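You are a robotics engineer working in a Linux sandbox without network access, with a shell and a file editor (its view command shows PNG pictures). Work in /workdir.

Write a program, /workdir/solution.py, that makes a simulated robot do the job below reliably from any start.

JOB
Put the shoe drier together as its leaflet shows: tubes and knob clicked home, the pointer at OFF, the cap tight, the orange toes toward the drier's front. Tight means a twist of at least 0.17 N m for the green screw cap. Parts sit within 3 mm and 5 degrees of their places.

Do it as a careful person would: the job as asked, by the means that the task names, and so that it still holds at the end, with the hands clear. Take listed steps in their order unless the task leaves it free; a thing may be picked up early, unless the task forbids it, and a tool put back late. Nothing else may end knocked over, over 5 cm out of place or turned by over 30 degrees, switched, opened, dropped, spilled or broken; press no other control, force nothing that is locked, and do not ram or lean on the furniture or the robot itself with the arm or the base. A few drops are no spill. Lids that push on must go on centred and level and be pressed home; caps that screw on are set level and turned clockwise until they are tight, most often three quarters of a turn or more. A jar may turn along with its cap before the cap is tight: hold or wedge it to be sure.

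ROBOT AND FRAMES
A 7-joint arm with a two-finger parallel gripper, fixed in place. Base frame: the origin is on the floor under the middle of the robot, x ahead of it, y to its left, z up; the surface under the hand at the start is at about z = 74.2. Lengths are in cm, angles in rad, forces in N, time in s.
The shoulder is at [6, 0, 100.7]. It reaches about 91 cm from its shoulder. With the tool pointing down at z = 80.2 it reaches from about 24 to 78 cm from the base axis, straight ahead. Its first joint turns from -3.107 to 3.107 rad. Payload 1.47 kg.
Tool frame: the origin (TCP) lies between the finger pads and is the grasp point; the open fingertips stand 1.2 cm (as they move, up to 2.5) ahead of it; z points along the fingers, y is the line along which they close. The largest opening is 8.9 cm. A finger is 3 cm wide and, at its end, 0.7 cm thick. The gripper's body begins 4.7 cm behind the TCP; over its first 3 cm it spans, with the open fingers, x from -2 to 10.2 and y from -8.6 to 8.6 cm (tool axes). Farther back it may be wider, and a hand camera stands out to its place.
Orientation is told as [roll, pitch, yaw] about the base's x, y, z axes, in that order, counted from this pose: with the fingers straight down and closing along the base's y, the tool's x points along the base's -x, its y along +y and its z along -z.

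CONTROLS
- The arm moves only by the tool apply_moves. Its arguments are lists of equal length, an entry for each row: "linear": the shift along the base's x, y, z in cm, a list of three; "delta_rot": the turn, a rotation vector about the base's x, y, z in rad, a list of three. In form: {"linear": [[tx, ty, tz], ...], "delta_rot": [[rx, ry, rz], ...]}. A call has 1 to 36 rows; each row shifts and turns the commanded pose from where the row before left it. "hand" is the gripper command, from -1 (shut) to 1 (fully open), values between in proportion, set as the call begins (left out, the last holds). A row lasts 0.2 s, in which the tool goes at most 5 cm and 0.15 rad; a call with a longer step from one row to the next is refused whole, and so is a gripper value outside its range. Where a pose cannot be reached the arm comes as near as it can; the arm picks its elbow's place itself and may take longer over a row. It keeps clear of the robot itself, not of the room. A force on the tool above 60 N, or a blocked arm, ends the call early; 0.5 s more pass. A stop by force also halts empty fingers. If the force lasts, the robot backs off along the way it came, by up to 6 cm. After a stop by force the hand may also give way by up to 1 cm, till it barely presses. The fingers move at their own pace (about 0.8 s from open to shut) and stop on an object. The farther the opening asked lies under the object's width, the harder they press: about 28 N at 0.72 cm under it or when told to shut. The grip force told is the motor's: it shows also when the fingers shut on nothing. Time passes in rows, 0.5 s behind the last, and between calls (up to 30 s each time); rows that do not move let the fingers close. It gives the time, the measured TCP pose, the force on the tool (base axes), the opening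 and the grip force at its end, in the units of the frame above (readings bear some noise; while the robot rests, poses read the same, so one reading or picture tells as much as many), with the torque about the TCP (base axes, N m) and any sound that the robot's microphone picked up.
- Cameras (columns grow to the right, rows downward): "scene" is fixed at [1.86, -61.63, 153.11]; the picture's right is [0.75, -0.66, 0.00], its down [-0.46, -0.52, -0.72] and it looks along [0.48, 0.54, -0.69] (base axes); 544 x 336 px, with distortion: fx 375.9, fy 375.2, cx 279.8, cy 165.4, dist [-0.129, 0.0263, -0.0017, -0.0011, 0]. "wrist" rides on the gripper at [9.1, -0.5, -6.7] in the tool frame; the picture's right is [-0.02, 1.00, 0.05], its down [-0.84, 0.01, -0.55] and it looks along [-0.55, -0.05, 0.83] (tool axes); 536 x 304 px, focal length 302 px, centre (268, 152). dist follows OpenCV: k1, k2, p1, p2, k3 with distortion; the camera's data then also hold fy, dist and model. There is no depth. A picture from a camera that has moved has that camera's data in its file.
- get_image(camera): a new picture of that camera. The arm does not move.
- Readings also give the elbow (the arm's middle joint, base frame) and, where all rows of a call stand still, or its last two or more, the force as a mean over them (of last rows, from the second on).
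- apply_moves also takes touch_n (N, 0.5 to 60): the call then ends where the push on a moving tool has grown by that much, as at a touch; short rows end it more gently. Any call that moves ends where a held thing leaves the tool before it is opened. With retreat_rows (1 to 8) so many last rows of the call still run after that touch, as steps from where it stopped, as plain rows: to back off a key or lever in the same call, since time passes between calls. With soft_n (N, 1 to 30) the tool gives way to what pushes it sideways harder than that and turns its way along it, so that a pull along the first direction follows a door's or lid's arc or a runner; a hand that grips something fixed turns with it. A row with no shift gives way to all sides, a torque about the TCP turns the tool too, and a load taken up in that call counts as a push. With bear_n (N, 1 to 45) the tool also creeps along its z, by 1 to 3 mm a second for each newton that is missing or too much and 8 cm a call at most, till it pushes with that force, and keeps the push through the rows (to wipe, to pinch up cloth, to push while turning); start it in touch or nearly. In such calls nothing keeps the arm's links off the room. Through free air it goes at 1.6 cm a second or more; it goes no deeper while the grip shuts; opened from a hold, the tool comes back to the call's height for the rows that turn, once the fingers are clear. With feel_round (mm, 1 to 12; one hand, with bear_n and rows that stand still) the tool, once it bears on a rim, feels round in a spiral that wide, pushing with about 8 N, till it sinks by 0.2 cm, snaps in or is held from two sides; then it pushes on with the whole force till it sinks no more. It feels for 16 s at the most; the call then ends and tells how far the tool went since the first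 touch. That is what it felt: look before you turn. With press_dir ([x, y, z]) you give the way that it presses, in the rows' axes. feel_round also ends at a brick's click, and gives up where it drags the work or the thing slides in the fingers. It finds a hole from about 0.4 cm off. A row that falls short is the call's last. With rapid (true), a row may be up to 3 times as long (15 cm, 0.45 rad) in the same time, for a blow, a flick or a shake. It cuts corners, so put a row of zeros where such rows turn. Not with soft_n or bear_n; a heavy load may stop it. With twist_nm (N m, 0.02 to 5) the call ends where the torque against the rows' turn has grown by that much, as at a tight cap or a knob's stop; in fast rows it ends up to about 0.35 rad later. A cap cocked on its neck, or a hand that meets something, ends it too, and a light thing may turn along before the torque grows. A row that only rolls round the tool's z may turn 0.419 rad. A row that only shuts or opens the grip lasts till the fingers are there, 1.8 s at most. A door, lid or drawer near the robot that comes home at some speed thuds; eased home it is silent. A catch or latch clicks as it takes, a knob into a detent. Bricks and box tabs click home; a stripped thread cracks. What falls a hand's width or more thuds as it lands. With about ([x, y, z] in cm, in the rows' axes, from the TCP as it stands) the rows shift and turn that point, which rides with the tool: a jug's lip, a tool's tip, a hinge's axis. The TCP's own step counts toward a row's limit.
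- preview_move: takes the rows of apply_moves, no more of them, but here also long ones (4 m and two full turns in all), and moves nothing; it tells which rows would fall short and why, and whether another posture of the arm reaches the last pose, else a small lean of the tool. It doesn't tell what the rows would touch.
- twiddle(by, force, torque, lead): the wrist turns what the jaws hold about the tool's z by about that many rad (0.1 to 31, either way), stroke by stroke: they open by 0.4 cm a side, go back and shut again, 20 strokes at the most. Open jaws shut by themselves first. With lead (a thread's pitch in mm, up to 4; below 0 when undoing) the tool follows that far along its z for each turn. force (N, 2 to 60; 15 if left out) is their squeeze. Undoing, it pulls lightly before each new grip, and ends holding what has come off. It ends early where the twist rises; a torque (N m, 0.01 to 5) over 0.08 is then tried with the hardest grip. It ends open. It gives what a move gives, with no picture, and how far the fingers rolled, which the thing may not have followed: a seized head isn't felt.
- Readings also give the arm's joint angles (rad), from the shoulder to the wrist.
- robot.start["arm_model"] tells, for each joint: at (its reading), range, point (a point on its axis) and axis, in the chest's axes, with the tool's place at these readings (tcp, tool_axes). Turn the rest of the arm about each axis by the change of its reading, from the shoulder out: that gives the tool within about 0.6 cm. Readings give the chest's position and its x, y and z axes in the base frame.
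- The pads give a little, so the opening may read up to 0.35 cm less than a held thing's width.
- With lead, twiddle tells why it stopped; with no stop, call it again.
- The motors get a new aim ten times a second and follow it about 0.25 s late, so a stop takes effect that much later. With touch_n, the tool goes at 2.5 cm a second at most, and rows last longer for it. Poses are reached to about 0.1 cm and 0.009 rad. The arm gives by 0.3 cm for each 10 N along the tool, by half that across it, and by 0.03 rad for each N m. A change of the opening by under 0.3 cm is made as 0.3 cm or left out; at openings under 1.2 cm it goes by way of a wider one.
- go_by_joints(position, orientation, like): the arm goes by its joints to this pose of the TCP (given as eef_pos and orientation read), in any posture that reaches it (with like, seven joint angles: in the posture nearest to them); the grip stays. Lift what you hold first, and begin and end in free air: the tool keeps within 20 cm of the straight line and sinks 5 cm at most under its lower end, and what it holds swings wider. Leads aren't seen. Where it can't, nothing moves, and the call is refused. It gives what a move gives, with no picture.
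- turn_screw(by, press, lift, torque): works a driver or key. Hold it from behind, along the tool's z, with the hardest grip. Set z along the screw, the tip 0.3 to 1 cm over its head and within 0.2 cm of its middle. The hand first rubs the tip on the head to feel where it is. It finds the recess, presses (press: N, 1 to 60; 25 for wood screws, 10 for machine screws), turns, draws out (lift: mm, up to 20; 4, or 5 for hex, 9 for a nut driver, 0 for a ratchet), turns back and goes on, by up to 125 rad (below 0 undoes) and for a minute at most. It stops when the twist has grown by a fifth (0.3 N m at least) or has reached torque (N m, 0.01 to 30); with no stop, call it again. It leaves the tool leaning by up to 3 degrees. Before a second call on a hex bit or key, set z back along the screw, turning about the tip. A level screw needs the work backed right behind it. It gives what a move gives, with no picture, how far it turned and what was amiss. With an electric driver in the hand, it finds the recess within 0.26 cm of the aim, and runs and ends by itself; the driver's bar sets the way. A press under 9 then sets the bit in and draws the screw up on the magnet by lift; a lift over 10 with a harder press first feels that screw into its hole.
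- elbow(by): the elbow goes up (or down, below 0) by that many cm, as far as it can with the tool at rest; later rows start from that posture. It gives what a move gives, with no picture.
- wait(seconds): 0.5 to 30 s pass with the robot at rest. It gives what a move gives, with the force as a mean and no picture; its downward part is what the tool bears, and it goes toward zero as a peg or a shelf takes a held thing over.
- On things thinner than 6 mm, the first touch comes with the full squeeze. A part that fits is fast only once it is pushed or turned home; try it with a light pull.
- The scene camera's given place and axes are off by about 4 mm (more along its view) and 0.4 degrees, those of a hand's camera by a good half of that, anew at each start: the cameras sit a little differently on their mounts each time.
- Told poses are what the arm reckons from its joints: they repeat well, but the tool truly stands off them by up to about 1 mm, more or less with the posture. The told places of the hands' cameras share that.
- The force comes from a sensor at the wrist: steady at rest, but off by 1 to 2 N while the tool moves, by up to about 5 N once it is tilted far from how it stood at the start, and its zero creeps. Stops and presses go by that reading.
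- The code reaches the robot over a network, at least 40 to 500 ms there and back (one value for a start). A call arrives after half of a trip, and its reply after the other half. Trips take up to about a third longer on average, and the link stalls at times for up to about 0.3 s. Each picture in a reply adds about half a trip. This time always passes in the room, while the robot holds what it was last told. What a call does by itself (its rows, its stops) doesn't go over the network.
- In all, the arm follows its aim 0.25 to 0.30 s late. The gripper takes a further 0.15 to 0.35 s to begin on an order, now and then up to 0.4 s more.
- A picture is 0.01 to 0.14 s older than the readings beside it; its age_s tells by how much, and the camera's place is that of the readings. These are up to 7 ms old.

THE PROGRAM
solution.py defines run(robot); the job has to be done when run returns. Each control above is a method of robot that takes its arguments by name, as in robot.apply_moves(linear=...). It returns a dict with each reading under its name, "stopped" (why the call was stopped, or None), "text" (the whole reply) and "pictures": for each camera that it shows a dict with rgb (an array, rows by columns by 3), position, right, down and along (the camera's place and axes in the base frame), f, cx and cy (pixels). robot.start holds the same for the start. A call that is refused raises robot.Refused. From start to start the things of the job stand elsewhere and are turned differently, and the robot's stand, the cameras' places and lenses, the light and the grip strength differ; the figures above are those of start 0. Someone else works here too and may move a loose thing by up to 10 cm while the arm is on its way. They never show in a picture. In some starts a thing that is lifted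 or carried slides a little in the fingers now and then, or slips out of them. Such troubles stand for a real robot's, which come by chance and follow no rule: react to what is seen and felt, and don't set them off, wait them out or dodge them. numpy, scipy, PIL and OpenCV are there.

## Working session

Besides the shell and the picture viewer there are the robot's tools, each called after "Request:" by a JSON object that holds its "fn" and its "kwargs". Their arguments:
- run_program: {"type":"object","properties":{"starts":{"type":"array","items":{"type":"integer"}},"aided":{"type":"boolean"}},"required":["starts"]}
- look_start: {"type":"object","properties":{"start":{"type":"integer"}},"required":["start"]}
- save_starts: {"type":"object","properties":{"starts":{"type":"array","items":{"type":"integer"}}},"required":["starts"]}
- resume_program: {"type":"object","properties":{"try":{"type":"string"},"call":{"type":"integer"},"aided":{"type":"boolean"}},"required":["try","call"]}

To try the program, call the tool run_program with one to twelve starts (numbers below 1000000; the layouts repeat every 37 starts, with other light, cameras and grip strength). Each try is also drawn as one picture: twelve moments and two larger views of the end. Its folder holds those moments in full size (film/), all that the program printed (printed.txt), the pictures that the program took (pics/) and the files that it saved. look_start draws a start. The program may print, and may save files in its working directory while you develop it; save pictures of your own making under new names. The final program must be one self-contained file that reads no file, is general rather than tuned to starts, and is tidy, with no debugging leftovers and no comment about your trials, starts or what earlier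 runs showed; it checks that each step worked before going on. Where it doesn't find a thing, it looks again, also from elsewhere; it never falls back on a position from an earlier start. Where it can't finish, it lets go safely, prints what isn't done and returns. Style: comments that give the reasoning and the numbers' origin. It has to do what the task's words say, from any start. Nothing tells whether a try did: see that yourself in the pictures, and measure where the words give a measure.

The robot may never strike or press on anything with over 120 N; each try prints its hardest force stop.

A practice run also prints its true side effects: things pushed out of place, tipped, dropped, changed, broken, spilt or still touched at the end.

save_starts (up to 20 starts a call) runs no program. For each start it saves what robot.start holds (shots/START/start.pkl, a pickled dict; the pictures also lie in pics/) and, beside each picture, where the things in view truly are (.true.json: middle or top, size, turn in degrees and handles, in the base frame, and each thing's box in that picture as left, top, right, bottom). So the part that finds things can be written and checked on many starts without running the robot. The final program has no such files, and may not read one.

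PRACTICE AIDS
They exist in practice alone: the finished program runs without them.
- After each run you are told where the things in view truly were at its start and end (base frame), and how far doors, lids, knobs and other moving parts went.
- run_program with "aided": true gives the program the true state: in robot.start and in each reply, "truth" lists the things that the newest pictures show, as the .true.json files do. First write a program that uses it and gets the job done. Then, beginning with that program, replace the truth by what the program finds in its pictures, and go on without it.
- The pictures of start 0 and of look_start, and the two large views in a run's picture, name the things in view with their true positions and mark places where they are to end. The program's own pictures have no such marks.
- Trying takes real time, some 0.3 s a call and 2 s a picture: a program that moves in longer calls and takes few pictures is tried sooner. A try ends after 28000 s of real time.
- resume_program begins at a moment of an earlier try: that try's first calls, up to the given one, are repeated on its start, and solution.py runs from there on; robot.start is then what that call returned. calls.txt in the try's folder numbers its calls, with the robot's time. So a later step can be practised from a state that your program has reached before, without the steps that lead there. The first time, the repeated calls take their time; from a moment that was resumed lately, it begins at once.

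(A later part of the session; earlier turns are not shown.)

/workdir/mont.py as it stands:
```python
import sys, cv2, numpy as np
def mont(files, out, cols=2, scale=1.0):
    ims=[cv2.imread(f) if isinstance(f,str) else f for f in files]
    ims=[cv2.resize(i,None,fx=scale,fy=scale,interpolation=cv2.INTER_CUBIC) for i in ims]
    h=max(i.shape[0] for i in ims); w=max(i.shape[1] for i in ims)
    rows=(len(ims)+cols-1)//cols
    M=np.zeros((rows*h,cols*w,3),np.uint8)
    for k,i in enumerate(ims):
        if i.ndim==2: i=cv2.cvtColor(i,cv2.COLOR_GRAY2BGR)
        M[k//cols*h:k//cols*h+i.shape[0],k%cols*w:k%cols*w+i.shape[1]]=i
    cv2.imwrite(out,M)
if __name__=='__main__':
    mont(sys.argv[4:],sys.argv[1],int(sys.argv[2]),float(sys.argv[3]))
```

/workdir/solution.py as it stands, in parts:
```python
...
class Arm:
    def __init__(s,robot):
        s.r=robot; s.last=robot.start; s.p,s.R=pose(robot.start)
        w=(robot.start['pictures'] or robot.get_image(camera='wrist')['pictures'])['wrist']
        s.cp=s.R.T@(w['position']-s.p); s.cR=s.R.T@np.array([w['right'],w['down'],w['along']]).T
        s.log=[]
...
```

View /workdir/v/a.png

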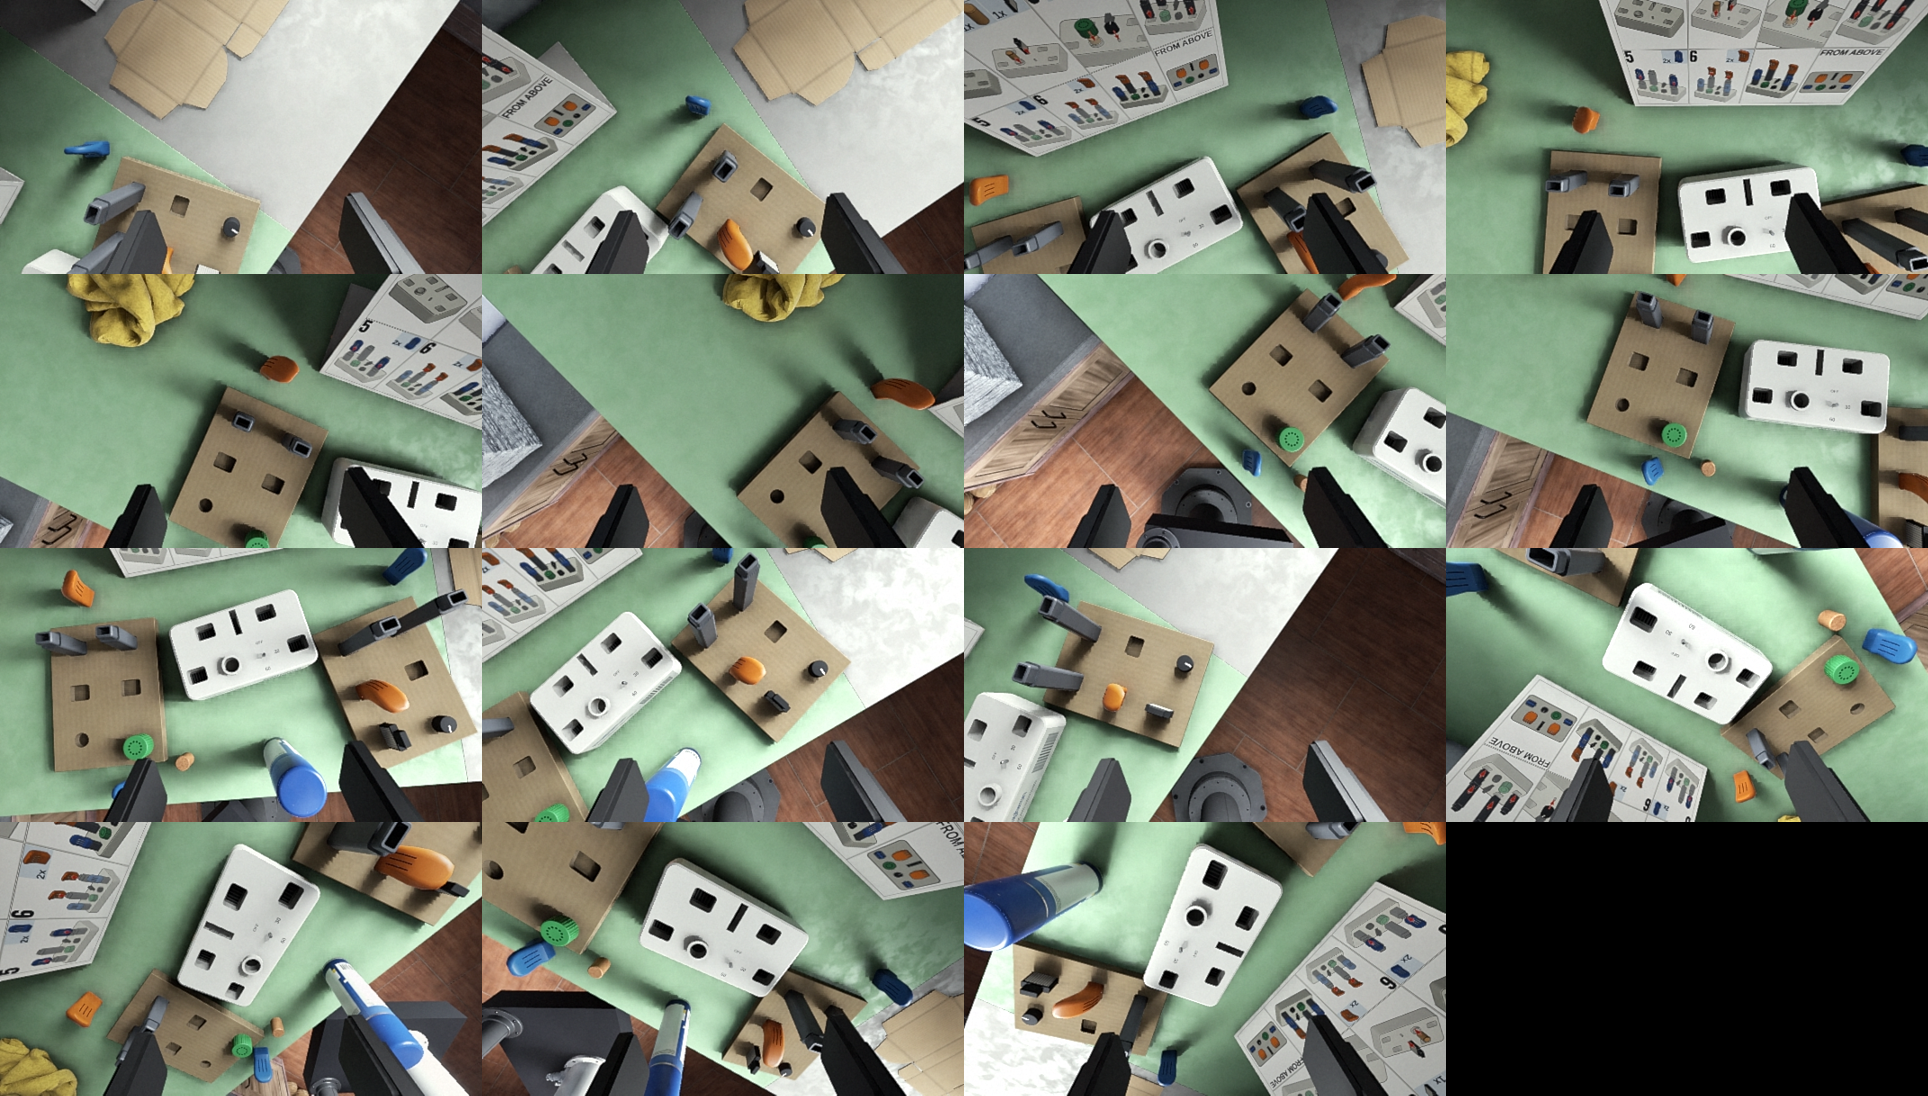

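```bash
cd /workdir; mkdir -p src
cat > src/10_geometry.py <<'E'
import itertools
import math
from collections import namedtuple

import cv2
import numpy as np
from scipy import ndimage
from scipy.spatial import ConvexHull, cKDTree
from scipy.spatial.transform import Rotation

cv2.setNumThreads(1)  # processor time passes in the room, so idle worker threads only cost


class Trouble(Exception):
    """A step did not work; the text says what was seen or felt."""


# ---------------------------------------------------------------------------------------------
# Geometry (cm, rad)
# ---------------------------------------------------------------------------------------------

UP = np.array([0.0, 0.0, 1.0])
TOOL_DOWN = np.diag([-1.0, 1.0, -1.0])  # the tool's axes at roll = pitch = yaw = 0


def rot_z(angle):
    c, s = math.cos(angle), math.sin(angle)
    return np.array([[c, -s, 0.0], [s, c, 0.0], [0.0, 0.0, 1.0]])


def rot_y(angle):
    c, s = math.cos(angle), math.sin(angle)
    return np.array([[c, 0.0, s], [0.0, 1.0, 0.0], [-s, 0.0, c]])


def rot(vector):
    return cv2.Rodrigues(np.asarray(vector, float))[0]


def rot_vector(matrix):
    return Rotation.from_matrix(matrix).as_rotvec()


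def norm(v):
    return np.linalg.norm(v, axis=-1)


def unit(v):
    return v / np.maximum(norm(v), 1e-9)[..., None]


def wrap(angle):
    return (angle + math.pi) % (2 * math.pi) - math.pi


class Pose:
    """A rigid frame: the columns of R are its axes, t is its origin."""

    def __init__(self, R, t):
        self.R, self.t = np.asarray(R, float), np.asarray(t, float)

    def __matmul__(self, other):
        return Pose(self.R @ other.R, self.R @ other.t + self.t)

    def __call__(self, points):
        return np.asarray(points) @ self.R.T + self.t

    def local(self, points):
        return (np.asarray(points) - self.t) @ self.R

    def inverse(self):
        return Pose(self.R.T, -self.t @ self.R)

    def shifted(self, by):
        return Pose(self.R, self.t + by)

    def raised(self, by):
        return self.shifted(by * UP)

    def turned(self, vector, pivot):
        turn = rot(vector)
        return Pose(turn @ self.R, turn @ (self.t - pivot) + pivot)

    @property
    def yaw(self):
        return math.atan2(self.R[1, 0], self.R[0, 0])

    @property
    def tilt(self):
        return math.acos(min(1.0, max(-1.0, self.R[2, 2])))


E
cat > src/20_shapes.py <<'E'
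# ---------------------------------------------------------------------------------------------
# The kit. All sizes were measured in hand-camera pictures and hold for scale 1; the whole kit
# is a few percent larger or smaller together, and that one factor is measured on the base.
# ---------------------------------------------------------------------------------------------

# The base's frame lies in the middle of its top face; -y is the front (the printed side).
BASE_HALF, BASE_CORNER, BASE_HEIGHT = (11.8, 6.8), 1.6, 6.0
FRONT_SOCKETS = [(-9.2, -3.0), (9.2, -3.0)]
BACK_SOCKETS = [(-5.6, 4.0), (5.6, 4.0)]
SOCKET_HALF, SOCKET_CORNER = (1.70, 1.30), 0.45
SLOT, SLOT_HALF = (0.0, 4.0), (0.59, 2.29)
NECK, NECK_BORE, NECK_RADIUS, NECK_HEIGHT = (-2.9, -3.2), 1.3, 1.7, 0.8
SHAFT, SHAFT_HEIGHT = (2.9, -3.2), 1.1
INSERT_TOP, POCKET_FLOOR = 2.0, 0.8  # the packing inserts, over the table
SPIGOT = 1.6                         # length of a tube's narrow upper end, which takes a nozzle


def tube_sections(length):
    step = length - SPIGOT
    return [(0, 1.7, 1.3, 0, 0.5), (step, 1.7, 1.3, 0, 0.5), (step + 0.01, 1.38, 0.98, 0, 0.33),
            (length - 0.2, 1.38, 0.98, 0, 0.33), (length, 1.28, 0.88, 0, 0.23)]


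def round_sections(*rings):
    return [(z, r, r, 0, r) for z, r in rings]


# Each part is a stack of rounded rectangles (height, half x, half y, shift in y, corner radius)
# over the middle of its foot. The orange toe points along -y, the knob's pointer along +y.
SECTIONS = {
    "cedar": round_sections((0, 1.29), (3.45, 1.29), (3.6, 1.17)),
    "filter": [(0, 0.55, 2.3, 0, 0.03), (4.4, 0.55, 2.3, 0, 0.03),
               (4.41, 0.52, 1.31, 0, 0.1), (6.07, 0.52, 1.31, 0, 0.1)],
    "knob": round_sections((0, 1.56), (1.77, 1.45)),
    "cap": round_sections((0, 2.14), (2.65, 2.14), (2.8, 2.0)),
    "short tube": tube_sections(9.0),
    "long tube": tube_sections(14.0),
    "blue nozzle": [(0, 1.85, 1.45, 0, 0.6), (1.9, 1.85, 1.46, 0, 0.6), (3.0, 1.96, 0.78, 0, 0.55),
                    (5.46, 2.11, 0.67, 0, 0.55), (7.0, 1.81, 0.58, 0, 0.5), (7.75, 1.1, 0.47, 0, 0.3)],
    "orange nozzle": [(0, 1.85, 1.46, 0, 0.6), (1.93, 1.82, 1.48, 0, 0.55), (4.22, 2.01, 1.43, -0.34, 1.0),
                      (5.98, 2.24, 1.16, -1.25, 0.92), (7.4, 2.1, 0.91, -2.39, 0.72),
                      (8.27, 1.54, 0.54, -3.44, 0.53)],
}
COLOUR = {"cedar": "wood", "filter": "dark", "knob": "dark", "cap": "green", "short tube": "dark",
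          "long tube": "dark", "blue nozzle": "blue", "orange nozzle": "orange"}
ROUND = ("cedar", "knob", "cap")


def rounded_rectangle(half_x, half_y, radius, per_corner=4):
    """Its outline, counter-clockwise."""
    radius = min(radius, half_x - 1e-3, half_y - 1e-3)
    arc = np.linspace(0, math.pi / 2, per_corner)
    return np.concatenate([
        np.c_[sx * (half_x - radius) + radius * np.cos(arc + i * math.pi / 2),
              sy * (half_y - radius) + radius * np.sin(arc + i * math.pi / 2)]
        for i, (sx, sy) in enumerate([(1, 1), (-1, 1), (-1, -1), (1, -1)])])


def along_segments(starts, ends, lengths, spacing):
    """Evenly spread points on a set of segments, with each one's direction."""
    total = np.cumsum(lengths)
    at = np.arange(spacing / 2, total[-1], spacing)
    k = np.searchsorted(total, at)
    part = 1 - (total[k] - at) / lengths[k]
    return starts[k] + part[:, None] * (ends - starts)[k], unit(ends - starts)[k]


def rim(centre, z, half, radius, spacing=0.25):
    """Points and directions round a level rounded rectangle."""
    corners = rounded_rectangle(*half, radius, 8) + centre
    corners = np.c_[corners, np.full(len(corners), z)]
    following = np.roll(corners, -1, 0)
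    return along_segments(corners, following, norm(following - corners), spacing)


class Solid:
    """A closed triangle mesh through a stack of sections."""

    def __init__(self, sections, scale=1.0, per_corner=4):
        self.sections = np.array(sections, float) * scale
        n = 4 * per_corner
        self.rings = np.array([np.c_[rounded_rectangle(hx, hy, r, per_corner) + [0, y], np.full(n, z)]
                               for z, hx, hy, y, r in self.sections])
        self.vertices = self.rings.reshape(-1, 3)
        self.height = self.sections[-1, 0]
        top = len(self.vertices) - n
        faces = []
        for low, i in itertools.product(range(0, top, n), range(n)):
            a, b = low + i, low + (i + 1) % n
            faces += [(a, b, b + n), (a, b + n, a + n)]
        for i in range(1, n - 1):
            faces += [(0, i + 1, i), (top, top + i, top + i + 1)]
        owner = {(f[i], f[(i + 1) % 3]): k for k, f in enumerate(faces) for i in range(3)}
        self.faces = np.array(faces)
        self.edges = np.array([(a, b, k, owner[b, a]) for (a, b), k in owner.items()])
        self.skin = np.concatenate([rim((0, y), z, (hx, hy), r, 0.6)[0] for z, hx, hy, y, r in self.slices(0.6)])
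        self.middle = self.skin.mean(0)

    def slices(self, spacing):
        levels = self.sections[:, 0]
        z = np.linspace(levels[0], levels[-1], 2 + int((levels[-1] - levels[0]) / spacing))
        return np.array([np.interp(z, levels, column) for column in self.sections.T]).T

    def paint(self, mask, pixels):
        """Fills the silhouette in, given the vertices' pixels: each storey of the stack is convex."""
        rings = np.round(np.clip(pixels, -4000, 4000) * 16).astype(np.int32).reshape(len(self.rings), -1, 2)
        for low, high in zip(rings, rings[1:]):
            cv2.fillConvexPoly(mask, cv2.convexHull(np.r_[low, high]), 1, cv2.LINE_8, 4)

    def outline(self, view, pose, count):
        """About `count` points of the silhouette in a view, and their directions (own frame)."""
        px = view.project(pose(self.vertices))
        a, b = (px[self.faces[:, i]] - px[self.faces[:, 0]] for i in (1, 2))
        facing = a[:, 0] * b[:, 1] < a[:, 1] * b[:, 0]
        first, second = self.edges[facing[self.edges[:, 2]] & ~facing[self.edges[:, 3]], :2].T
        lengths = norm(px[second] - px[first]) + 1e-9
        points, directions = along_segments(self.vertices[first], self.vertices[second], lengths,
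                                            lengths.sum() / count)
        # Folds that lie inside the silhouette are dropped: just outside them is still the part.
        low, zoom = px.min(0), 190 / np.ptp(px, axis=0).max()
        mask = np.zeros((200, 200), np.uint8)
        self.paint(mask, (px - low) * zoom + 5)
        at, outward = view.project_edges(pose, points, directions)
        column, row = np.round((at - low) * zoom + 5 + 2 * outward).astype(int).clip(0, 199).T
        outer = mask[row, column] == 0
        return points[outer], directions[outer]


def base_rims():
    """The base's sharp edges: points, directions, and +1 where it is brighter outside the rim."""
    rims = [(rim(c, 0, SOCKET_HALF, SOCKET_CORNER), 1) for c in FRONT_SOCKETS + BACK_SOCKETS]
    rims += [(rim(SLOT, 0, SLOT_HALF, 0.02), 1), (rim(NECK, NECK_HEIGHT, (NECK_BORE,) * 2, NECK_BORE), 1),
             (rim(NECK, NECK_HEIGHT, (NECK_RADIUS,) * 2, NECK_RADIUS), -1)]
    return (np.concatenate([r[0] for r, _ in rims]), np.concatenate([r[1] for r, _ in rims]),
            np.concatenate([np.full(len(r[0]), sign) for r, sign in rims]))


BASE_RIMS = base_rims()
BASE_SECTIONS = [(-BASE_HEIGHT, *BASE_HALF, 0, BASE_CORNER), (-0.3, *BASE_HALF, 0, BASE_CORNER),
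                 (0, BASE_HALF[0] - 0.2, BASE_HALF[1] - 0.2, 0, BASE_CORNER - 0.2)]


E
cat > src/30_armmodel.py <<'E'
# ---------------------------------------------------------------------------------------------
# The arm and the hand, for planning. Link lengths are those of robot.start["arm_model"] with
# all joints turned back to zero.
# ---------------------------------------------------------------------------------------------

SHOULDER = np.array([6.0, 0.0, 100.7])
UPPER_ARM, FOREARM = np.array([5.25, 0.0, 29.3]), np.array([-7.75, 0.0, 34.25])
WRIST_TO_TCP = np.array([-7.6, 0.0, 24.68])
FLANGE = np.diag([-1.0, -1.0, 1.0])
LONGEST_REACH = 64.2  # shoulder to wrist; fully stretched it is 64.9
JOINT_LOW = np.array([-2.95, -1.9, -2.95, 0.1, -2.95, -1.5, -2.95])  # 0.1 rad inside the ranges
JOINT_HIGH = np.array([2.95, 1.9, 2.95, 2.95, 2.95, 2.6, 2.95])
FULL_OPENING = 8.9


def azimuth(point):
    return math.atan2(point[1] - SHOULDER[1], point[0] - SHOULDER[0])


def radius(point):
    return math.hypot(point[0] - SHOULDER[0], point[1] - SHOULDER[1])


def polar(distance, angle, z):
    return np.array([SHOULDER[0] + distance * math.cos(angle), distance * math.sin(angle), z])


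def forward(joints):
    upper = rot_z(joints[0]) @ rot_y(joints[1]) @ rot_z(joints[2])
    fore = upper @ rot_y(joints[3])
    wrist = fore @ rot_z(joints[4]) @ rot_y(joints[5])
    return Pose(wrist @ rot_z(joints[6]) @ FLANGE,
                SHOULDER + upper @ UPPER_ARM + fore @ FOREARM + wrist @ WRIST_TO_TCP)


def posture(tool, swing=0.0):
    """Joint angles for a tool pose with the elbow `swing` rad off its highest place, or None."""
    l1, l2 = math.hypot(*UPPER_ARM), math.hypot(*FOREARM)
    straight = math.atan2(UPPER_ARM[0], UPPER_ARM[2]) - math.atan2(FOREARM[0], FOREARM[2])
    z = tool.R[:, 2]
    on_axis = tool.t - WRIST_TO_TCP[2] * z - SHOULDER
    fore_axis = np.array([on_axis[0], on_axis[1], 0.0])
    # The wrist lies beside the tool's axis, on the side that the forearm comes from: iterate.
    for _ in range(6):
        side = fore_axis - (fore_axis @ z) * z
        wrist = on_axis + WRIST_TO_TCP[0] * side / max(math.hypot(*side), 1e-9)
        reach = math.hypot(*wrist)
        j4 = straight + math.acos(min(1.0, max(-1.0, (reach ** 2 - l1 ** 2 - l2 ** 2) / (2 * l1 * l2))))
        folded = UPPER_ARM + rot_y(j4) @ FOREARM
        j1 = math.atan2(wrist[1], wrist[0])
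        j2, j3 = math.acos(wrist[2] / reach) - math.atan2(folded[0], folded[2]), 0.0
        upper = rot_z(j1) @ rot_y(j2)
        if swing:
            upper = rot(wrist / reach * swing) @ upper
        fore = upper @ rot_y(j4)
        fore_axis = fore[:, 2]
    if reach > LONGEST_REACH:
        return None
    if swing:
        s = -1.0 if upper[2, 0] > 0 else 1.0
        j1, j2 = math.atan2(s * upper[1, 2], s * upper[0, 2]), s * math.acos(upper[2, 2])
        j3 = math.atan2(s * upper[2, 1], -s * upper[2, 0])
    rest = fore.T @ tool.R @ FLANGE
    joints = np.array([j1, j2, j3, j4, math.atan2(rest[1, 2], rest[0, 2]), math.acos(min(1.0, rest[2, 2])),
                       math.atan2(rest[2, 1], -rest[2, 0])])
    # A nearly straight wrist is singular: small moves would spin joints 5 and 7.
    if joints[5] < 0.3 or (joints < JOINT_LOW).any() or (joints > JOINT_HIGH).any():
        return None
    return joints


def tip_ahead(opening):
    """The fingertips swing on 5.5 cm links: 1.2 cm ahead of the TCP when open, up to 2.5 cm."""
    return math.sqrt(5.5 ** 2 - (3.55 - (FULL_OPENING - opening) / 2) ** 2) - 3.0


def finger_boxes(opening):
    """Low and high corners (tool frame) of boxes round each finger, which thickens toward its links."""
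    tip, y = tip_ahead(opening), opening / 2
    one = np.array([[(-1.5, y, tip - 1.5), (1.5, y + 0.85, tip)],
                    [(-1.6, y, tip - 3.8), (1.6, y + 1.4, tip - 1.5)],
                    [(-1.6, y + 0.2, tip - 5.0), (1.6, y + 2.6, tip - 3.8)],
                    [(-1.6, y + 0.3, -7.7), (1.6, y + 4.15, tip - 5.0)]])
    return np.r_[one, np.sort(one * [1, -1, 1], axis=1)]


# Palm, gripper housing with its plug, wrist, hand camera and the camera's rod (tool frame).
BODY_BOXES = np.array([[(-2.1, -5.0, -7.7), (2.1, 5.0, -4.7)], [(-4.0, -6.5, -15.0), (4.0, 6.5, -7.7)],
                       [(-6.0, -2.0, -15.0), (-4.0, 2.0, -10.0)], [(-5.0, -5.0, -29.0), (5.0, 5.0, -15.0)],
                       [(7.5, -2.0, -10.0), (12.0, 2.0, -5.6)], [(4.0, -1.0, -15.0), (9.0, 1.0, -9.0)]])


def box_distance(points, boxes):
    """Distance from each point to the nearest box, negative inside."""
    beyond = np.abs(points[:, None] - boxes.mean(1)) - (boxes[:, 1] - boxes[:, 0]) / 2
    return (norm(np.maximum(beyond, 0)) + np.minimum(beyond.max(2), 0)).min(1)


def tool_pose(reading):
    return Pose(Rotation.from_euler("xyz", reading["orientation"]).as_matrix() @ TOOL_DOWN, reading["eef_pos"])


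E
cat > src/40_views.py <<'E'
# ---------------------------------------------------------------------------------------------
# Pictures, and fitting known shapes to their edges
# ---------------------------------------------------------------------------------------------

class Lens:
    """What is learnt about a camera at this start: the error of its told place, and its colour cast."""

    def __init__(self):
        self.error = np.zeros(6)  # shift and turn, in the camera's own axes
        self.gain = np.ones(3, np.float32)


def sample(image, pixels, mode=cv2.INTER_LINEAR):
    """The image's values at a two-dimensional array of pixel positions."""
    return cv2.remap(image, pixels.astype(np.float32), None, mode)


class View:
    """One picture, with the tool's pose and opening if it is the hand camera's."""

    def __init__(self, picture, lens, tool=None, opening=None):
        self.raw, self.lens, self.tool = picture["rgb"], lens, tool
        self.rgb = self.raw.astype(np.float32)
        self.grey = self.rgb.mean(2)
        self.told = Pose(np.array([picture["right"], picture["down"], picture["along"]]).T, picture["position"])
        self.f = picture["f"]
        self.centre = np.array([picture["cx"], picture["cy"]]) - 0.5  # pixel centres are whole numbers
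        self.distortion = picture.get("dist")
        self.colours = {}
        self.correct()
        self.clear = np.zeros(self.grey.shape, np.uint8)  # 1 where neither border nor finger is in the way
        self.clear[3:-3, 3:-3] = 1
        if tool is not None:
            for box in finger_boxes(opening)[[0, 1, 2, 4, 5, 6]]:
                corners = np.array(list(itertools.product(*(box + [[-0.15], [0.15]]).T)))
                cv2.fillConvexPoly(self.clear, cv2.convexHull(self.project(tool(corners)).astype(np.int32)), 0)

    def correct(self):
        """Takes over what is now known about the lens."""
        self.camera = self.told @ Pose(rot(self.lens.error[3:]), self.lens.error[:3])
        self.colours = {}

    def project(self, points):
        local = self.camera.local(points)
        flat = local[..., :2] / np.maximum(local[..., 2:], 0.5)
        if self.distortion is not None:
            r2 = np.minimum((flat ** 2).sum(-1, keepdims=True), 1.5)
            flat = flat * (1 + self.distortion[0] * r2 + self.distortion[1] * r2 ** 2)
        return flat * self.f + self.centre

    def project_edges(self, pose, points, directions):
        """Pixels of edge points, and the unit normals that point out of the outline."""
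        at = self.project(pose(points))
        tangent = unit(self.project(pose(points + 0.01 * directions)) - at)
        return at, np.c_[-tangent[:, 1], tangent[:, 0]]

    def on_level(self, pixels, z):
        """Where the pixels' rays meet the height z."""
        rays = np.c_[(pixels - self.centre) / self.f, np.ones(len(pixels))] @ self.camera.R.T
        return self.camera.t + rays * ((z - self.camera.t[2]) / np.minimum(rays[:, 2], -1e-3))[:, None]

    def shows(self, pixels, mask=None):
        mask = self.clear if mask is None else mask
        column = np.clip(np.round(pixels[..., 0]), 0, mask.shape[1] - 1).astype(int)
        row = np.clip(np.round(pixels[..., 1]), 0, mask.shape[0] - 1).astype(int)
        return mask[row, column] > 0

    def without(self, solids):
        """The clear pixels that none of these (solid, pose) covers or borders on."""
        covered = np.zeros_like(self.clear)
        for solid, pose in solids:
            if self.camera.local(pose(solid.middle))[2] > 1:
                solid.paint(covered, self.project(pose(solid.vertices)))
        return self.clear & (1 - cv2.dilate(covered, np.ones((7, 7), np.uint8)))

    def colour(self, name):
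        if not self.colours:
            self.colours = colour_maps(self.rgb * self.lens.gain)
        return self.colours[name]


def find_edges(image, at, normals, reach, sign, least):
    """Searches along each normal for a step of at least `least` per pixel. `sign` tells whether a
    one-channel image rises or falls there. Gives the offsets (sub-pixel) and where one was found."""
    steps = np.arange(-reach - 1, reach + 1.01, 0.25)
    profile = sample(image, at[:, None] + steps[:, None] * normals[:, None], cv2.INTER_CUBIC)
    slope = profile[:, 4:] - profile[:, :-4]
    slope = norm(slope) if slope.ndim == 3 else slope * np.reshape(sign, (-1, 1))
    before, here, after, steps = slope[:, :-2], slope[:, 1:-1], slope[:, 2:], steps[3:-3]
    peak = (here >= before) & (here > after) & (here > least)
    best = np.arange(len(at)), np.argmax(peak * np.sqrt(np.abs(here)) * np.exp(-0.5 * (steps / reach) ** 2), 1)
    bend = np.minimum(before[best] - 2 * here[best] + after[best], -1e-6)
    return steps[best[1]] + 0.125 * np.clip((before[best] - after[best]) / bend, -1, 1), peak[best]


# One view's evidence: points of the model (its own frame), the pixels at which their edges were
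# found, the edges' normals, and how many points were looked for.
Matches = namedtuple("Matches", "view points pixels normals sought")
Fit = namedtuple("Fit", "pose growth support count spread")
EDGE_NOISE = 1.0  # px; more than one edge point's own noise, since neighbours err together
POSTURE_NOISE = np.array([0.03] * 3 + [0.0007] * 3)  # how the told pose's error differs between views


def match_edges(view, pose, points, directions, mask, image, reach, sign, least):
    at, normals = view.project_edges(pose, points, directions)
    seen = view.shows(at, mask)
    if not seen.any():
        return None
    points, at, normals = points[seen], at[seen], normals[seen]
    offset, found = find_edges(image, at, normals, reach, sign[seen] if np.ndim(sign) else sign, least)
    return Matches(view, points[found], (at + offset[:, None] * normals)[found], normals[found], len(at))


def fit_pose(start, views, match, reaches, freedom, frame=None, calibrate=False):
    """Moves a model until its edges lie on the pictures' edges (robust Gauss-Newton).

    match(view, pose, growth, reach) gives a view's Matches. `freedom` holds the expected errors of
    `start`: three shifts and three turns in the axes of `frame` (level, at the model's origin, if left
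    out). With `calibrate`, the model's size and the error of the camera's mount are fitted as well.
    """
    frame = frame or Pose(np.eye(3), start.t)
    lens = views[0].lens
    size = 13 if calibrate else 6
    prior = np.diag(1 / np.maximum(np.r_[freedom, 0.1, [0.2] * 3, [0.004] * 3][:size], 1e-5) ** 2)
    wobble = np.diag(1 / (POSTURE_NOISE * (1 if len(views) > 1 else 1e-3)) ** 2)
    x = np.r_[np.zeros(7), lens.error]

    def placed():
        return start.turned(frame.R @ x[3:6], frame.t).shifted(frame.R @ x[:3])

    for reach in reaches:
        grown = 1 + x[6]
        evidence = [m for m in (match(view, placed(), grown, reach) for view in views) if m]
        for _ in range(3):
            pose, hessian, gradient, close = placed(), prior.copy(), prior @ x[:size], 0
            for view, points, pixels, normals, _ in evidence:
                world = pose(points * (1 + x[6]) / grown)
                local = view.camera.local(world)
                miss = ((view.project(world) - pixels) * normals).sum(1)
                # How the miss changes as the point moves, in the camera's axes and in the room's.
                pull = view.f / local[:, 2:] * np.c_[normals, -(normals * local[:, :2]).sum(1) / local[:, 2]]
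                push = pull @ view.camera.R.T
                by_camera = -np.c_[pull, np.cross(local, pull)]
                by_model = np.c_[push @ frame.R, np.cross(world - frame(x[:3]), push) @ frame.R,
                                 (push * (world - pose.t)).sum(1), by_camera][:, :size]
                weight = 1 / (1 + (miss / (0.3 * reach)) ** 2)[:, None] / EDGE_NOISE ** 2
                # Each view's own small pose error is solved for and taken out (Schur complement).
                mixed = by_model.T @ (weight * by_camera)
                relief = mixed @ np.linalg.inv(by_camera.T @ (weight * by_camera) + wobble)
                hessian += by_model.T @ (weight * by_model) - relief @ mixed.T
                gradient += (weight * by_model).T @ miss - relief @ ((weight * by_camera).T @ miss)
                close += (np.abs(miss) < 1.2).sum()
            x[:size] -= np.linalg.solve(hessian, gradient)
            if calibrate:
                lens.error = x[7:].copy()
                for view in views:
                    view.correct()
    sought = sum(m.sought for m in evidence)
    return Fit(placed(), 1 + x[6], close / max(sought, 1), close, np.sqrt(np.diag(np.linalg.inv(hessian)))[:6])


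class Grid:
    """A level raster over part of the room; rows run along y, columns along x."""

    def __init__(self, low, high, cell):
        self.low, self.cell = np.asarray(low, float)[:2], cell
        self.x, self.y = np.meshgrid(np.arange(low[0], high[0], cell), np.arange(low[1], high[1], cell))

    def pixels(self, view, z):
        return view.project(np.dstack([self.x, self.y, np.full_like(self.x, z)]))

    def point(self, row, column, z):
        return np.r_[self.low + self.cell * np.array([column, row]), z]


def spot_base(view, grid, z, scales, yaws):
    """Best match (score, pose, scale) of the base's top, white with dark holes, in one view."""
    pixels = grid.pixels(view, z)
    whiteness = cv2.GaussianBlur(view.rgb.min(2), (0, 0), 0.8)
    plan = np.where(view.shows(pixels), sample(whiteness, pixels), whiteness.mean()).astype(np.float32)
    # A faint pattern keeps the normalised match from blowing up where the picture is blank.
    plan += 12 * (np.indices(plan.shape).sum(0) % 2).astype(np.float32)
    half = int(16.5 / grid.cell)
    best = (-1.0, None, None)
    for scale, yaw in itertools.product(scales, yaws):
        def patch(*outlines):
            image = np.zeros((2 * half + 1,) * 2, np.float32)
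            for outline in outlines:
                corners = outline * scale @ rot_z(yaw)[:2, :2].T / grid.cell + half
                cv2.fillConvexPoly(image, np.round(corners * 16).astype(np.int32), 1, cv2.LINE_8, 4)
            return image

        def mean(weights, image=plan):
            return cv2.filter2D(image, -1, weights / weights.sum(), borderType=cv2.BORDER_REPLICATE)

        holes = [patch(rounded_rectangle(1.3, 0.9, 0.3) + c) for c in FRONT_SOCKETS + BACK_SOCKETS]
        marks = patch(*[rounded_rectangle(2.2, 1.8, 0.3) + c for c in FRONT_SOCKETS + BACK_SOCKETS],
                      rounded_rectangle(1.1, 2.8, 0.1) + SLOT, rounded_rectangle(2.4, 2.4, 2.4) + NECK,
                      rounded_rectangle(1.8, 1.8, 1.8) + SHAFT)
        face = patch(rounded_rectangle(11.2, 6.2, 1.5)) * (1 - marks)
        around = patch(rounded_rectangle(13.6, 8.6, 3)) - patch(rounded_rectangle(12.4, 7.4, 2))
        white = mean(face)
        uneven = np.sqrt(np.maximum(mean(face, plan ** 2) - white ** 2, 0))
        score = (white - 0.65 * mean(sum(holes)) - 0.35 * mean(around) - uneven) / (white + 20)
        row, column = np.unravel_index(score.argmax(), score.shape)
        if score[row, column] > best[0]:
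            best = (score[row, column], Pose(rot_z(yaw), grid.point(row, column, z)), scale)
    return best


def base_matcher(scale, covers=()):
    """Matches the rims on the base's top, leaving out what `covers` (solid, pose) hide."""
    points, directions, signs = BASE_RIMS
    masks = {}

    def match(view, pose, growth, reach):
        if view not in masks:
            masks[view] = view.without(covers)
        return match_edges(view, pose, points * scale * growth, directions, masks[view], view.grey, reach, signs, 5)

    return match


E
cat > build.sh <<'E'
#!/bin/bash
cd /workdir; cat src/*.py > prog.py; cp prog.py solution.py
if [ "$1" = dev ]; then cat dev.py >> solution.py; fi
E
chmod +x build.sh; cat src/*.py > prog.py
cat > t1.py <<'E'
from prog import *
import pickle,glob,time,json
np.set_printoptions(precision=3,suppress=True,linewidth=200)
for s in range(40):
    d=pickle.load(open(f'shots/{s}/start.pkl','rb'))
    B=[t for f in glob.glob(f'shots/{s}/pics/*.true.json') for t in json.load(open(f))['things'] if t['name']=='shoe drier base'][0]
    t0=time.time()
    sc,p,k=spot_base(View(d['pictures']['scene'],Lens()),Grid((-5,-80),(85,80),.6),80,[1],np.radians(np.arange(0,360,10)))
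    print(s,round(float(sc),2),(p.t[:2]-B['centre'][:2]).round(0),round(np.degrees(wrap(p.yaw-np.radians(B['yaw'])))),round(time.time()-t0,1),end=' | ')
E
python3 t1.py
cat > t2.py <<'E'
from prog import *
import pickle,glob,time,json
np.set_printoptions(precision=3,suppress=True,linewidth=200)
for f in sorted(glob.glob('runs/007*/log.pkl')):
    L=pickle.load(open(f,'rb')); lens=Lens()
    V=[View(p,lens,tool_pose(r),r['gripper_width']) for t,p,r,_ in L]
    B=[t for t in L[-1][3] if t['name']=='shoe drier base'][0]; c=np.array(B['centre'])
    t0=time.time()
    sc,p,k=spot_base(V[-2],Grid(c-25,c+25,.4),80,[.94,1,1.06],np.radians(np.arange(0,360,6)))
    F=fit_pose(p,V[-2:-1],base_matcher(k),[8,5,3],[2,2,2,0,0,.1])
    F=fit_pose(F.pose,V[-4:],base_matcher(k),[12,8,5,3],[2,2,2,0,0,.1],calibrate=True); k*=F.growth
    for v in V: v.correct()
    F=fit_pose(F.pose,V,base_matcher(k),[4,2.5,1.5,1.5],[2,2,2,0,0,.1],calibrate=True); k*=F.growth; p=F.pose
    print(f[9:-8],round(float(sc),2),p.t-[*c[:2],B['foot_top_z'][0]+6*k],round(np.degrees(wrap(p.yaw-np.radians(B['yaw']))),1),'s',round(k,3),round(k*23.6/B['size'][0],4),'sup',round(F.support,2),lens.error[:3],lens.error[3:]*1000,round(time.time()-t0,1))
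    pickle.dump((lens.error,p.R,p.t,k),open(f[:-7]+'cal.pkl','wb'))
E
echo; python3 t2.py
```

```text
0 0.25 [-1. -1.] 0 0.4 | 1 0.38 [-0. -0.] -5 0.4 | 2 0.44 [ 2. -1.] 2 0.4 | 3 0.37 [-1.  1.] 4 0.4 | 4 0.38 [-0.  1.] -3 0.4 | 5 0.32 [-1.  1.] -4 0.4 | 6 0.32 [0. 1.] -3 0.4 | 7 0.43 [ 1. -1.] -2 0.4 | 8 0.39 [0. 0.] 5 0.4 | 9 0.32 [0. 0.] 3 0.4 | 10 0.49 [ 0. -0.] 1 0.4 | 11 0.21 [-0. -0.] 5 0.4 | 12 0.42 [ 0. -0.] 4 0.4 | 13 0.4 [0. 1.] -4 0.4 | 14 0.25 [ 2. -0.] 0 0.4 | 15 0.34 [-1.  0.] -3 0.4 | 16 0.28 [-1. -1.] 3 0.4 | 17 0.19 [-1.  2.] -4 0.4 | 18 0.3 [-1. -2.] 1 0.4 | 19 0.26 [-2. -1.] -1 0.4 | 20 0.34 [-0.  0.] 4 0.4 | 21 0.29 [-0. -0.] 2 0.4 | 22 0.52 [ 0. -1.] -2 0.4 | 23 0.29 [ 0. -0.] -3 0.4 | 24 0.2 [0. 1.] 4 0.4 | 25 0.23 [0. 1.] -1 0.4 | 26 0.22 [-0.  1.] -5 0.4 | 27 0.42 [-1. -1.] 3 0.4 | 28 0.29 [ 0. -0.] -4 0.4 | 29 0.17 [-1.  1.] 4 0.4 | 30 0.32 [-1.  0.] -4 0.4 | 31 0.28 [ 1. -1.] 0 0.4 | 32 0.35 [0. 0.] 3 0.4 | 33 0.31 [0. 2.] 3 0.4 | 34 0.37 [-2. -0.] -1 0.4 | 35 0.3 [0. 0.] -1 0.4 | 36 0.33 [ 1. -1.] 2 0.4 | 37 0.33 [-0.  0.] 0 0.4 | 38 0.36 [ 1. -0.] -5 0.4 | 39 0.31 [ 0. -0.] 2 0.4 | 
start0 0.58 [-0.024 -0.032  0.075] 0.1 s 0.932 1.0002 sup 1.0 [ 0.051 -0.016  0.116] [-1.052 -1.452  1.276] 1.3
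start13 0.62 [-0.081  0.095 -0.015] 0.0 s 1.038 0.9998 sup 0.99 [-0.212 -0.078  0.06 ] [1.51  2.126 3.823] 1.2
start19 0.48 [-0.06  -0.036 -0.034] -0.2 s 0.92 0.9963 sup 0.95 [0.276 0.323 0.163] [-1.114  1.836  2.297] 1.2
start2 0.58 [-0.082 -0.059  0.101] 0.0 s 0.945 0.9958 sup 0.94 [-0.068  0.18   0.038] [ 0.528 -0.218 -0.47 ] 1.1
start21 0.62 [-0.074  0.028  0.015] 0.2 s 1.004 0.996 sup 0.98 [ 0.069  0.029 -0.274] [-3.834 -1.418  0.444] 1.1
start24 0.53 [ 0.025  0.034 -0.68 ] -0.2 s 1.057 1.0101 sup 0.72 [-0.11   0.132  0.141] [-4.863  0.476  0.56 ] 1.2
start3 0.54 [ 0.038  0.058 -0.015] -0.3 s 1.065 0.9969 sup 0.99 [-0.155 -0.296 -0.214] [ 2.788  2.729 -4.806] 1.2
start34 0.51 [ 0.087 -0.069 -0.007] 0.1 s 0.97 1.0002 sup 1.0 [-0.161 -0.051 -0.41 ] [-0.089 -4.362 -2.365] 1.3
start4 0.57 [ 0.062 -0.021  0.149] -0.4 s 1.07 0.9943 sup 0.94 [0.123 0.045 0.217] [-1.8    2.651  0.039] 1.3
start5 0.64 [-0.148  0.056 -0.029] -0.0 s 0.945 1.0002 sup 0.99 [ 0.19   0.092 -0.08 ] [-0.956  1.849 -0.126] 1.3
start6 0.59 [ 0.079 -0.043  0.032] 0.4 s 0.945 0.9998 sup 0.98 [0.135 0.346 0.208] [ 0.72  -5.264  0.897] 1.3
start8 0.63 [-0.017 -0.019  0.045] 0.4 s 1.047 1.0007 sup 0.98 [-0.174  0.018 -0.156] [-0.865  0.08   3.493] 1.2
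```

```bash
cd /workdir; python3 - <<'E'
import re
s=open('src/40_views.py').read()
i=s.index('def base_matcher')
s=s[:i]+'''def base_matcher(scale, covers=()):
    """Matches the rims on the base's top, leaving out what `covers` (solid, pose) hide."""
    masks = {}
    body = Solid(BASE_SECTIONS, scale)

    def match(view, pose, growth, reach):
        if view not in masks:
            masks[view] = view.without(covers)
        points, directions, signs = BASE_RIMS
        points = points * scale
        if reach > 2:
            # From afar a hole's floor can be taken for its rim. The top's outline cannot be
            # mistaken, but it is rounded, so it only serves to get near.
            border, along = body.outline(view, pose, 400)
            top = border[:, 2] > -0.4
            points, directions = np.r_[points, border[top]], np.r_[directions, along[top]]
            signs = np.r_[signs, np.full(top.sum(), -1)]
        return match_edges(view, pose, points * growth, directions, masks[view], view.grey, reach, signs, 5)

    return match


'''
open('src/40_views.py','w').write(s)
E
cat src/*.py > prog.py
cat > dv.py <<'E'
from prog import *
import pickle,glob,time,json,sys
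from mont import mont
np.set_printoptions(precision=3,suppress=True,linewidth=200)
def overlay(v,pts,size=440,pad=15,txt='',cols=((0,255,255),(255,0,255),(0,255,0))):
    if not isinstance(pts,list): pts=[pts]
    U=[v.project(p) for p in pts]; u=np.concatenate(U).clip(0,[535,303]); lo=np.maximum(u.min(0).astype(int)-pad,0); hi=u.max(0).astype(int)+pad
    im=v.raw[lo[1]:hi[1],lo[0]:hi[0],::-1]; z=size/max(im.shape)
    im=cv2.resize(im,None,fx=z,fy=z,interpolation=cv2.INTER_CUBIC)
    for u,c in zip(U,cols):
        for q in (u-lo+.5)*z-.5: cv2.circle(im,(int(q[0]*16),int(q[1]*16)),12,c,-1,cv2.LINE_AA,4)
    cv2.putText(im,txt,(3,14),0,.5,(0,0,255),1)
    return im
def load(f):
    L=pickle.load(open(f,'rb')); lens=Lens(); e,R,t,k=pickle.load(open(f[:-7]+'cal.pkl','rb')); lens.error=e
    V=[View(p,lens,tool_pose(r),r['gripper_width']) for _,p,r,_ in L]
    T={}
    for l in L:
        for x in l[3]: T[x['name'],tuple(x['centre'])]=x
    return V,lens,Pose(R,t),k,list(T.values())
NAMES={'cedar scent block':'cedar','air filter':'filter','black timer knob':'knob','green screw cap':'cap','short air tube':'short tube','long air tube':'long tube','blue glove nozzle':'blue nozzle','orange shoe nozzle':'orange nozzle'}
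def truepose(t,k):
    R=rot_z(np.radians(t['yaw'])); c=np.r_[t['centre'][:2],t['foot_top_z'][0]]
    if 'orange' in t['name']: c+=R@[0,1.25*k,0]
    return Pose(R,c)
E
sed -i 's/^from prog import \*/from dv import */; s/\[4,2.5,1.5,1.5\]/[4,3,2,1.5,1.5]/' t2.py; cat >> t2.py <<'E'
ims=[]
for s in (24,4,19):
    V,lens,B,k,T=load(f'runs/007_start{s}/log.pkl')
    ims+=[overlay(v,B(BASE_RIMS[0][::2]*k),600) for v in (V[-3],)]
mont(ims,'v/a.png',3)
E
python3 t2.py
```

```text
start0 0.58 [-0.024 -0.033  0.076] 0.1 s 0.932 1.0002 sup 1.0 [ 0.05  -0.017  0.117] [-1.072 -1.431  1.258] 1.3
start13 0.62 [-0.081  0.096 -0.016] 0.1 s 1.038 0.9998 sup 0.99 [-0.213 -0.08   0.062] [1.476 2.147 3.818] 1.3
start19 0.48 [-0.06  -0.035 -0.035] -0.2 s 0.92 0.9963 sup 0.95 [0.277 0.323 0.165] [-1.09   1.802  2.261] 1.2
start2 0.58 [-0.083 -0.059  0.1  ] 0.0 s 0.945 0.9959 sup 0.94 [-0.066  0.183  0.04 ] [ 0.632 -0.278 -0.502] 1.3
start21 0.62 [-0.074  0.027  0.015] 0.2 s 1.004 0.996 sup 0.98 [ 0.068  0.03  -0.275] [-3.812 -1.385  0.449] 1.3
start24 0.53 [ 0.029  0.031 -0.522] -0.2 s 1.054 1.0066 sup 0.75 [-0.073  0.162  0.161] [-5.356 -0.34  -0.768] 1.3
start3 0.54 [ 0.039  0.058 -0.014] -0.3 s 1.065 0.9969 sup 0.99 [-0.156 -0.298 -0.213] [ 2.72   2.761 -4.839] 1.2
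start34 0.51 [ 0.087 -0.069 -0.007] 0.1 s 0.97 1.0001 sup 1.0 [-0.161 -0.051 -0.41 ] [-0.089 -4.359 -2.366] 1.2
start4 0.57 [ 0.062 -0.022  0.15 ] -0.4 s 1.07 0.9944 sup 0.93 [0.122 0.046 0.219] [-1.741  2.66   0.056] 1.2
start5 0.64 [-0.149  0.056 -0.029] -0.0 s 0.945 1.0002 sup 0.99 [ 0.189  0.092 -0.08 ] [-0.951  1.86  -0.125] 1.2
start6 0.59 [ 0.079 -0.043  0.031] 0.4 s 0.945 0.9999 sup 0.98 [0.135 0.345 0.208] [ 0.693 -5.249  0.897] 1.2
start8 0.63 [-0.017 -0.019  0.045] 0.4 s 1.047 1.0007 sup 0.98 [-0.174  0.019 -0.156] [-0.858  0.09   3.487] 1.2
```

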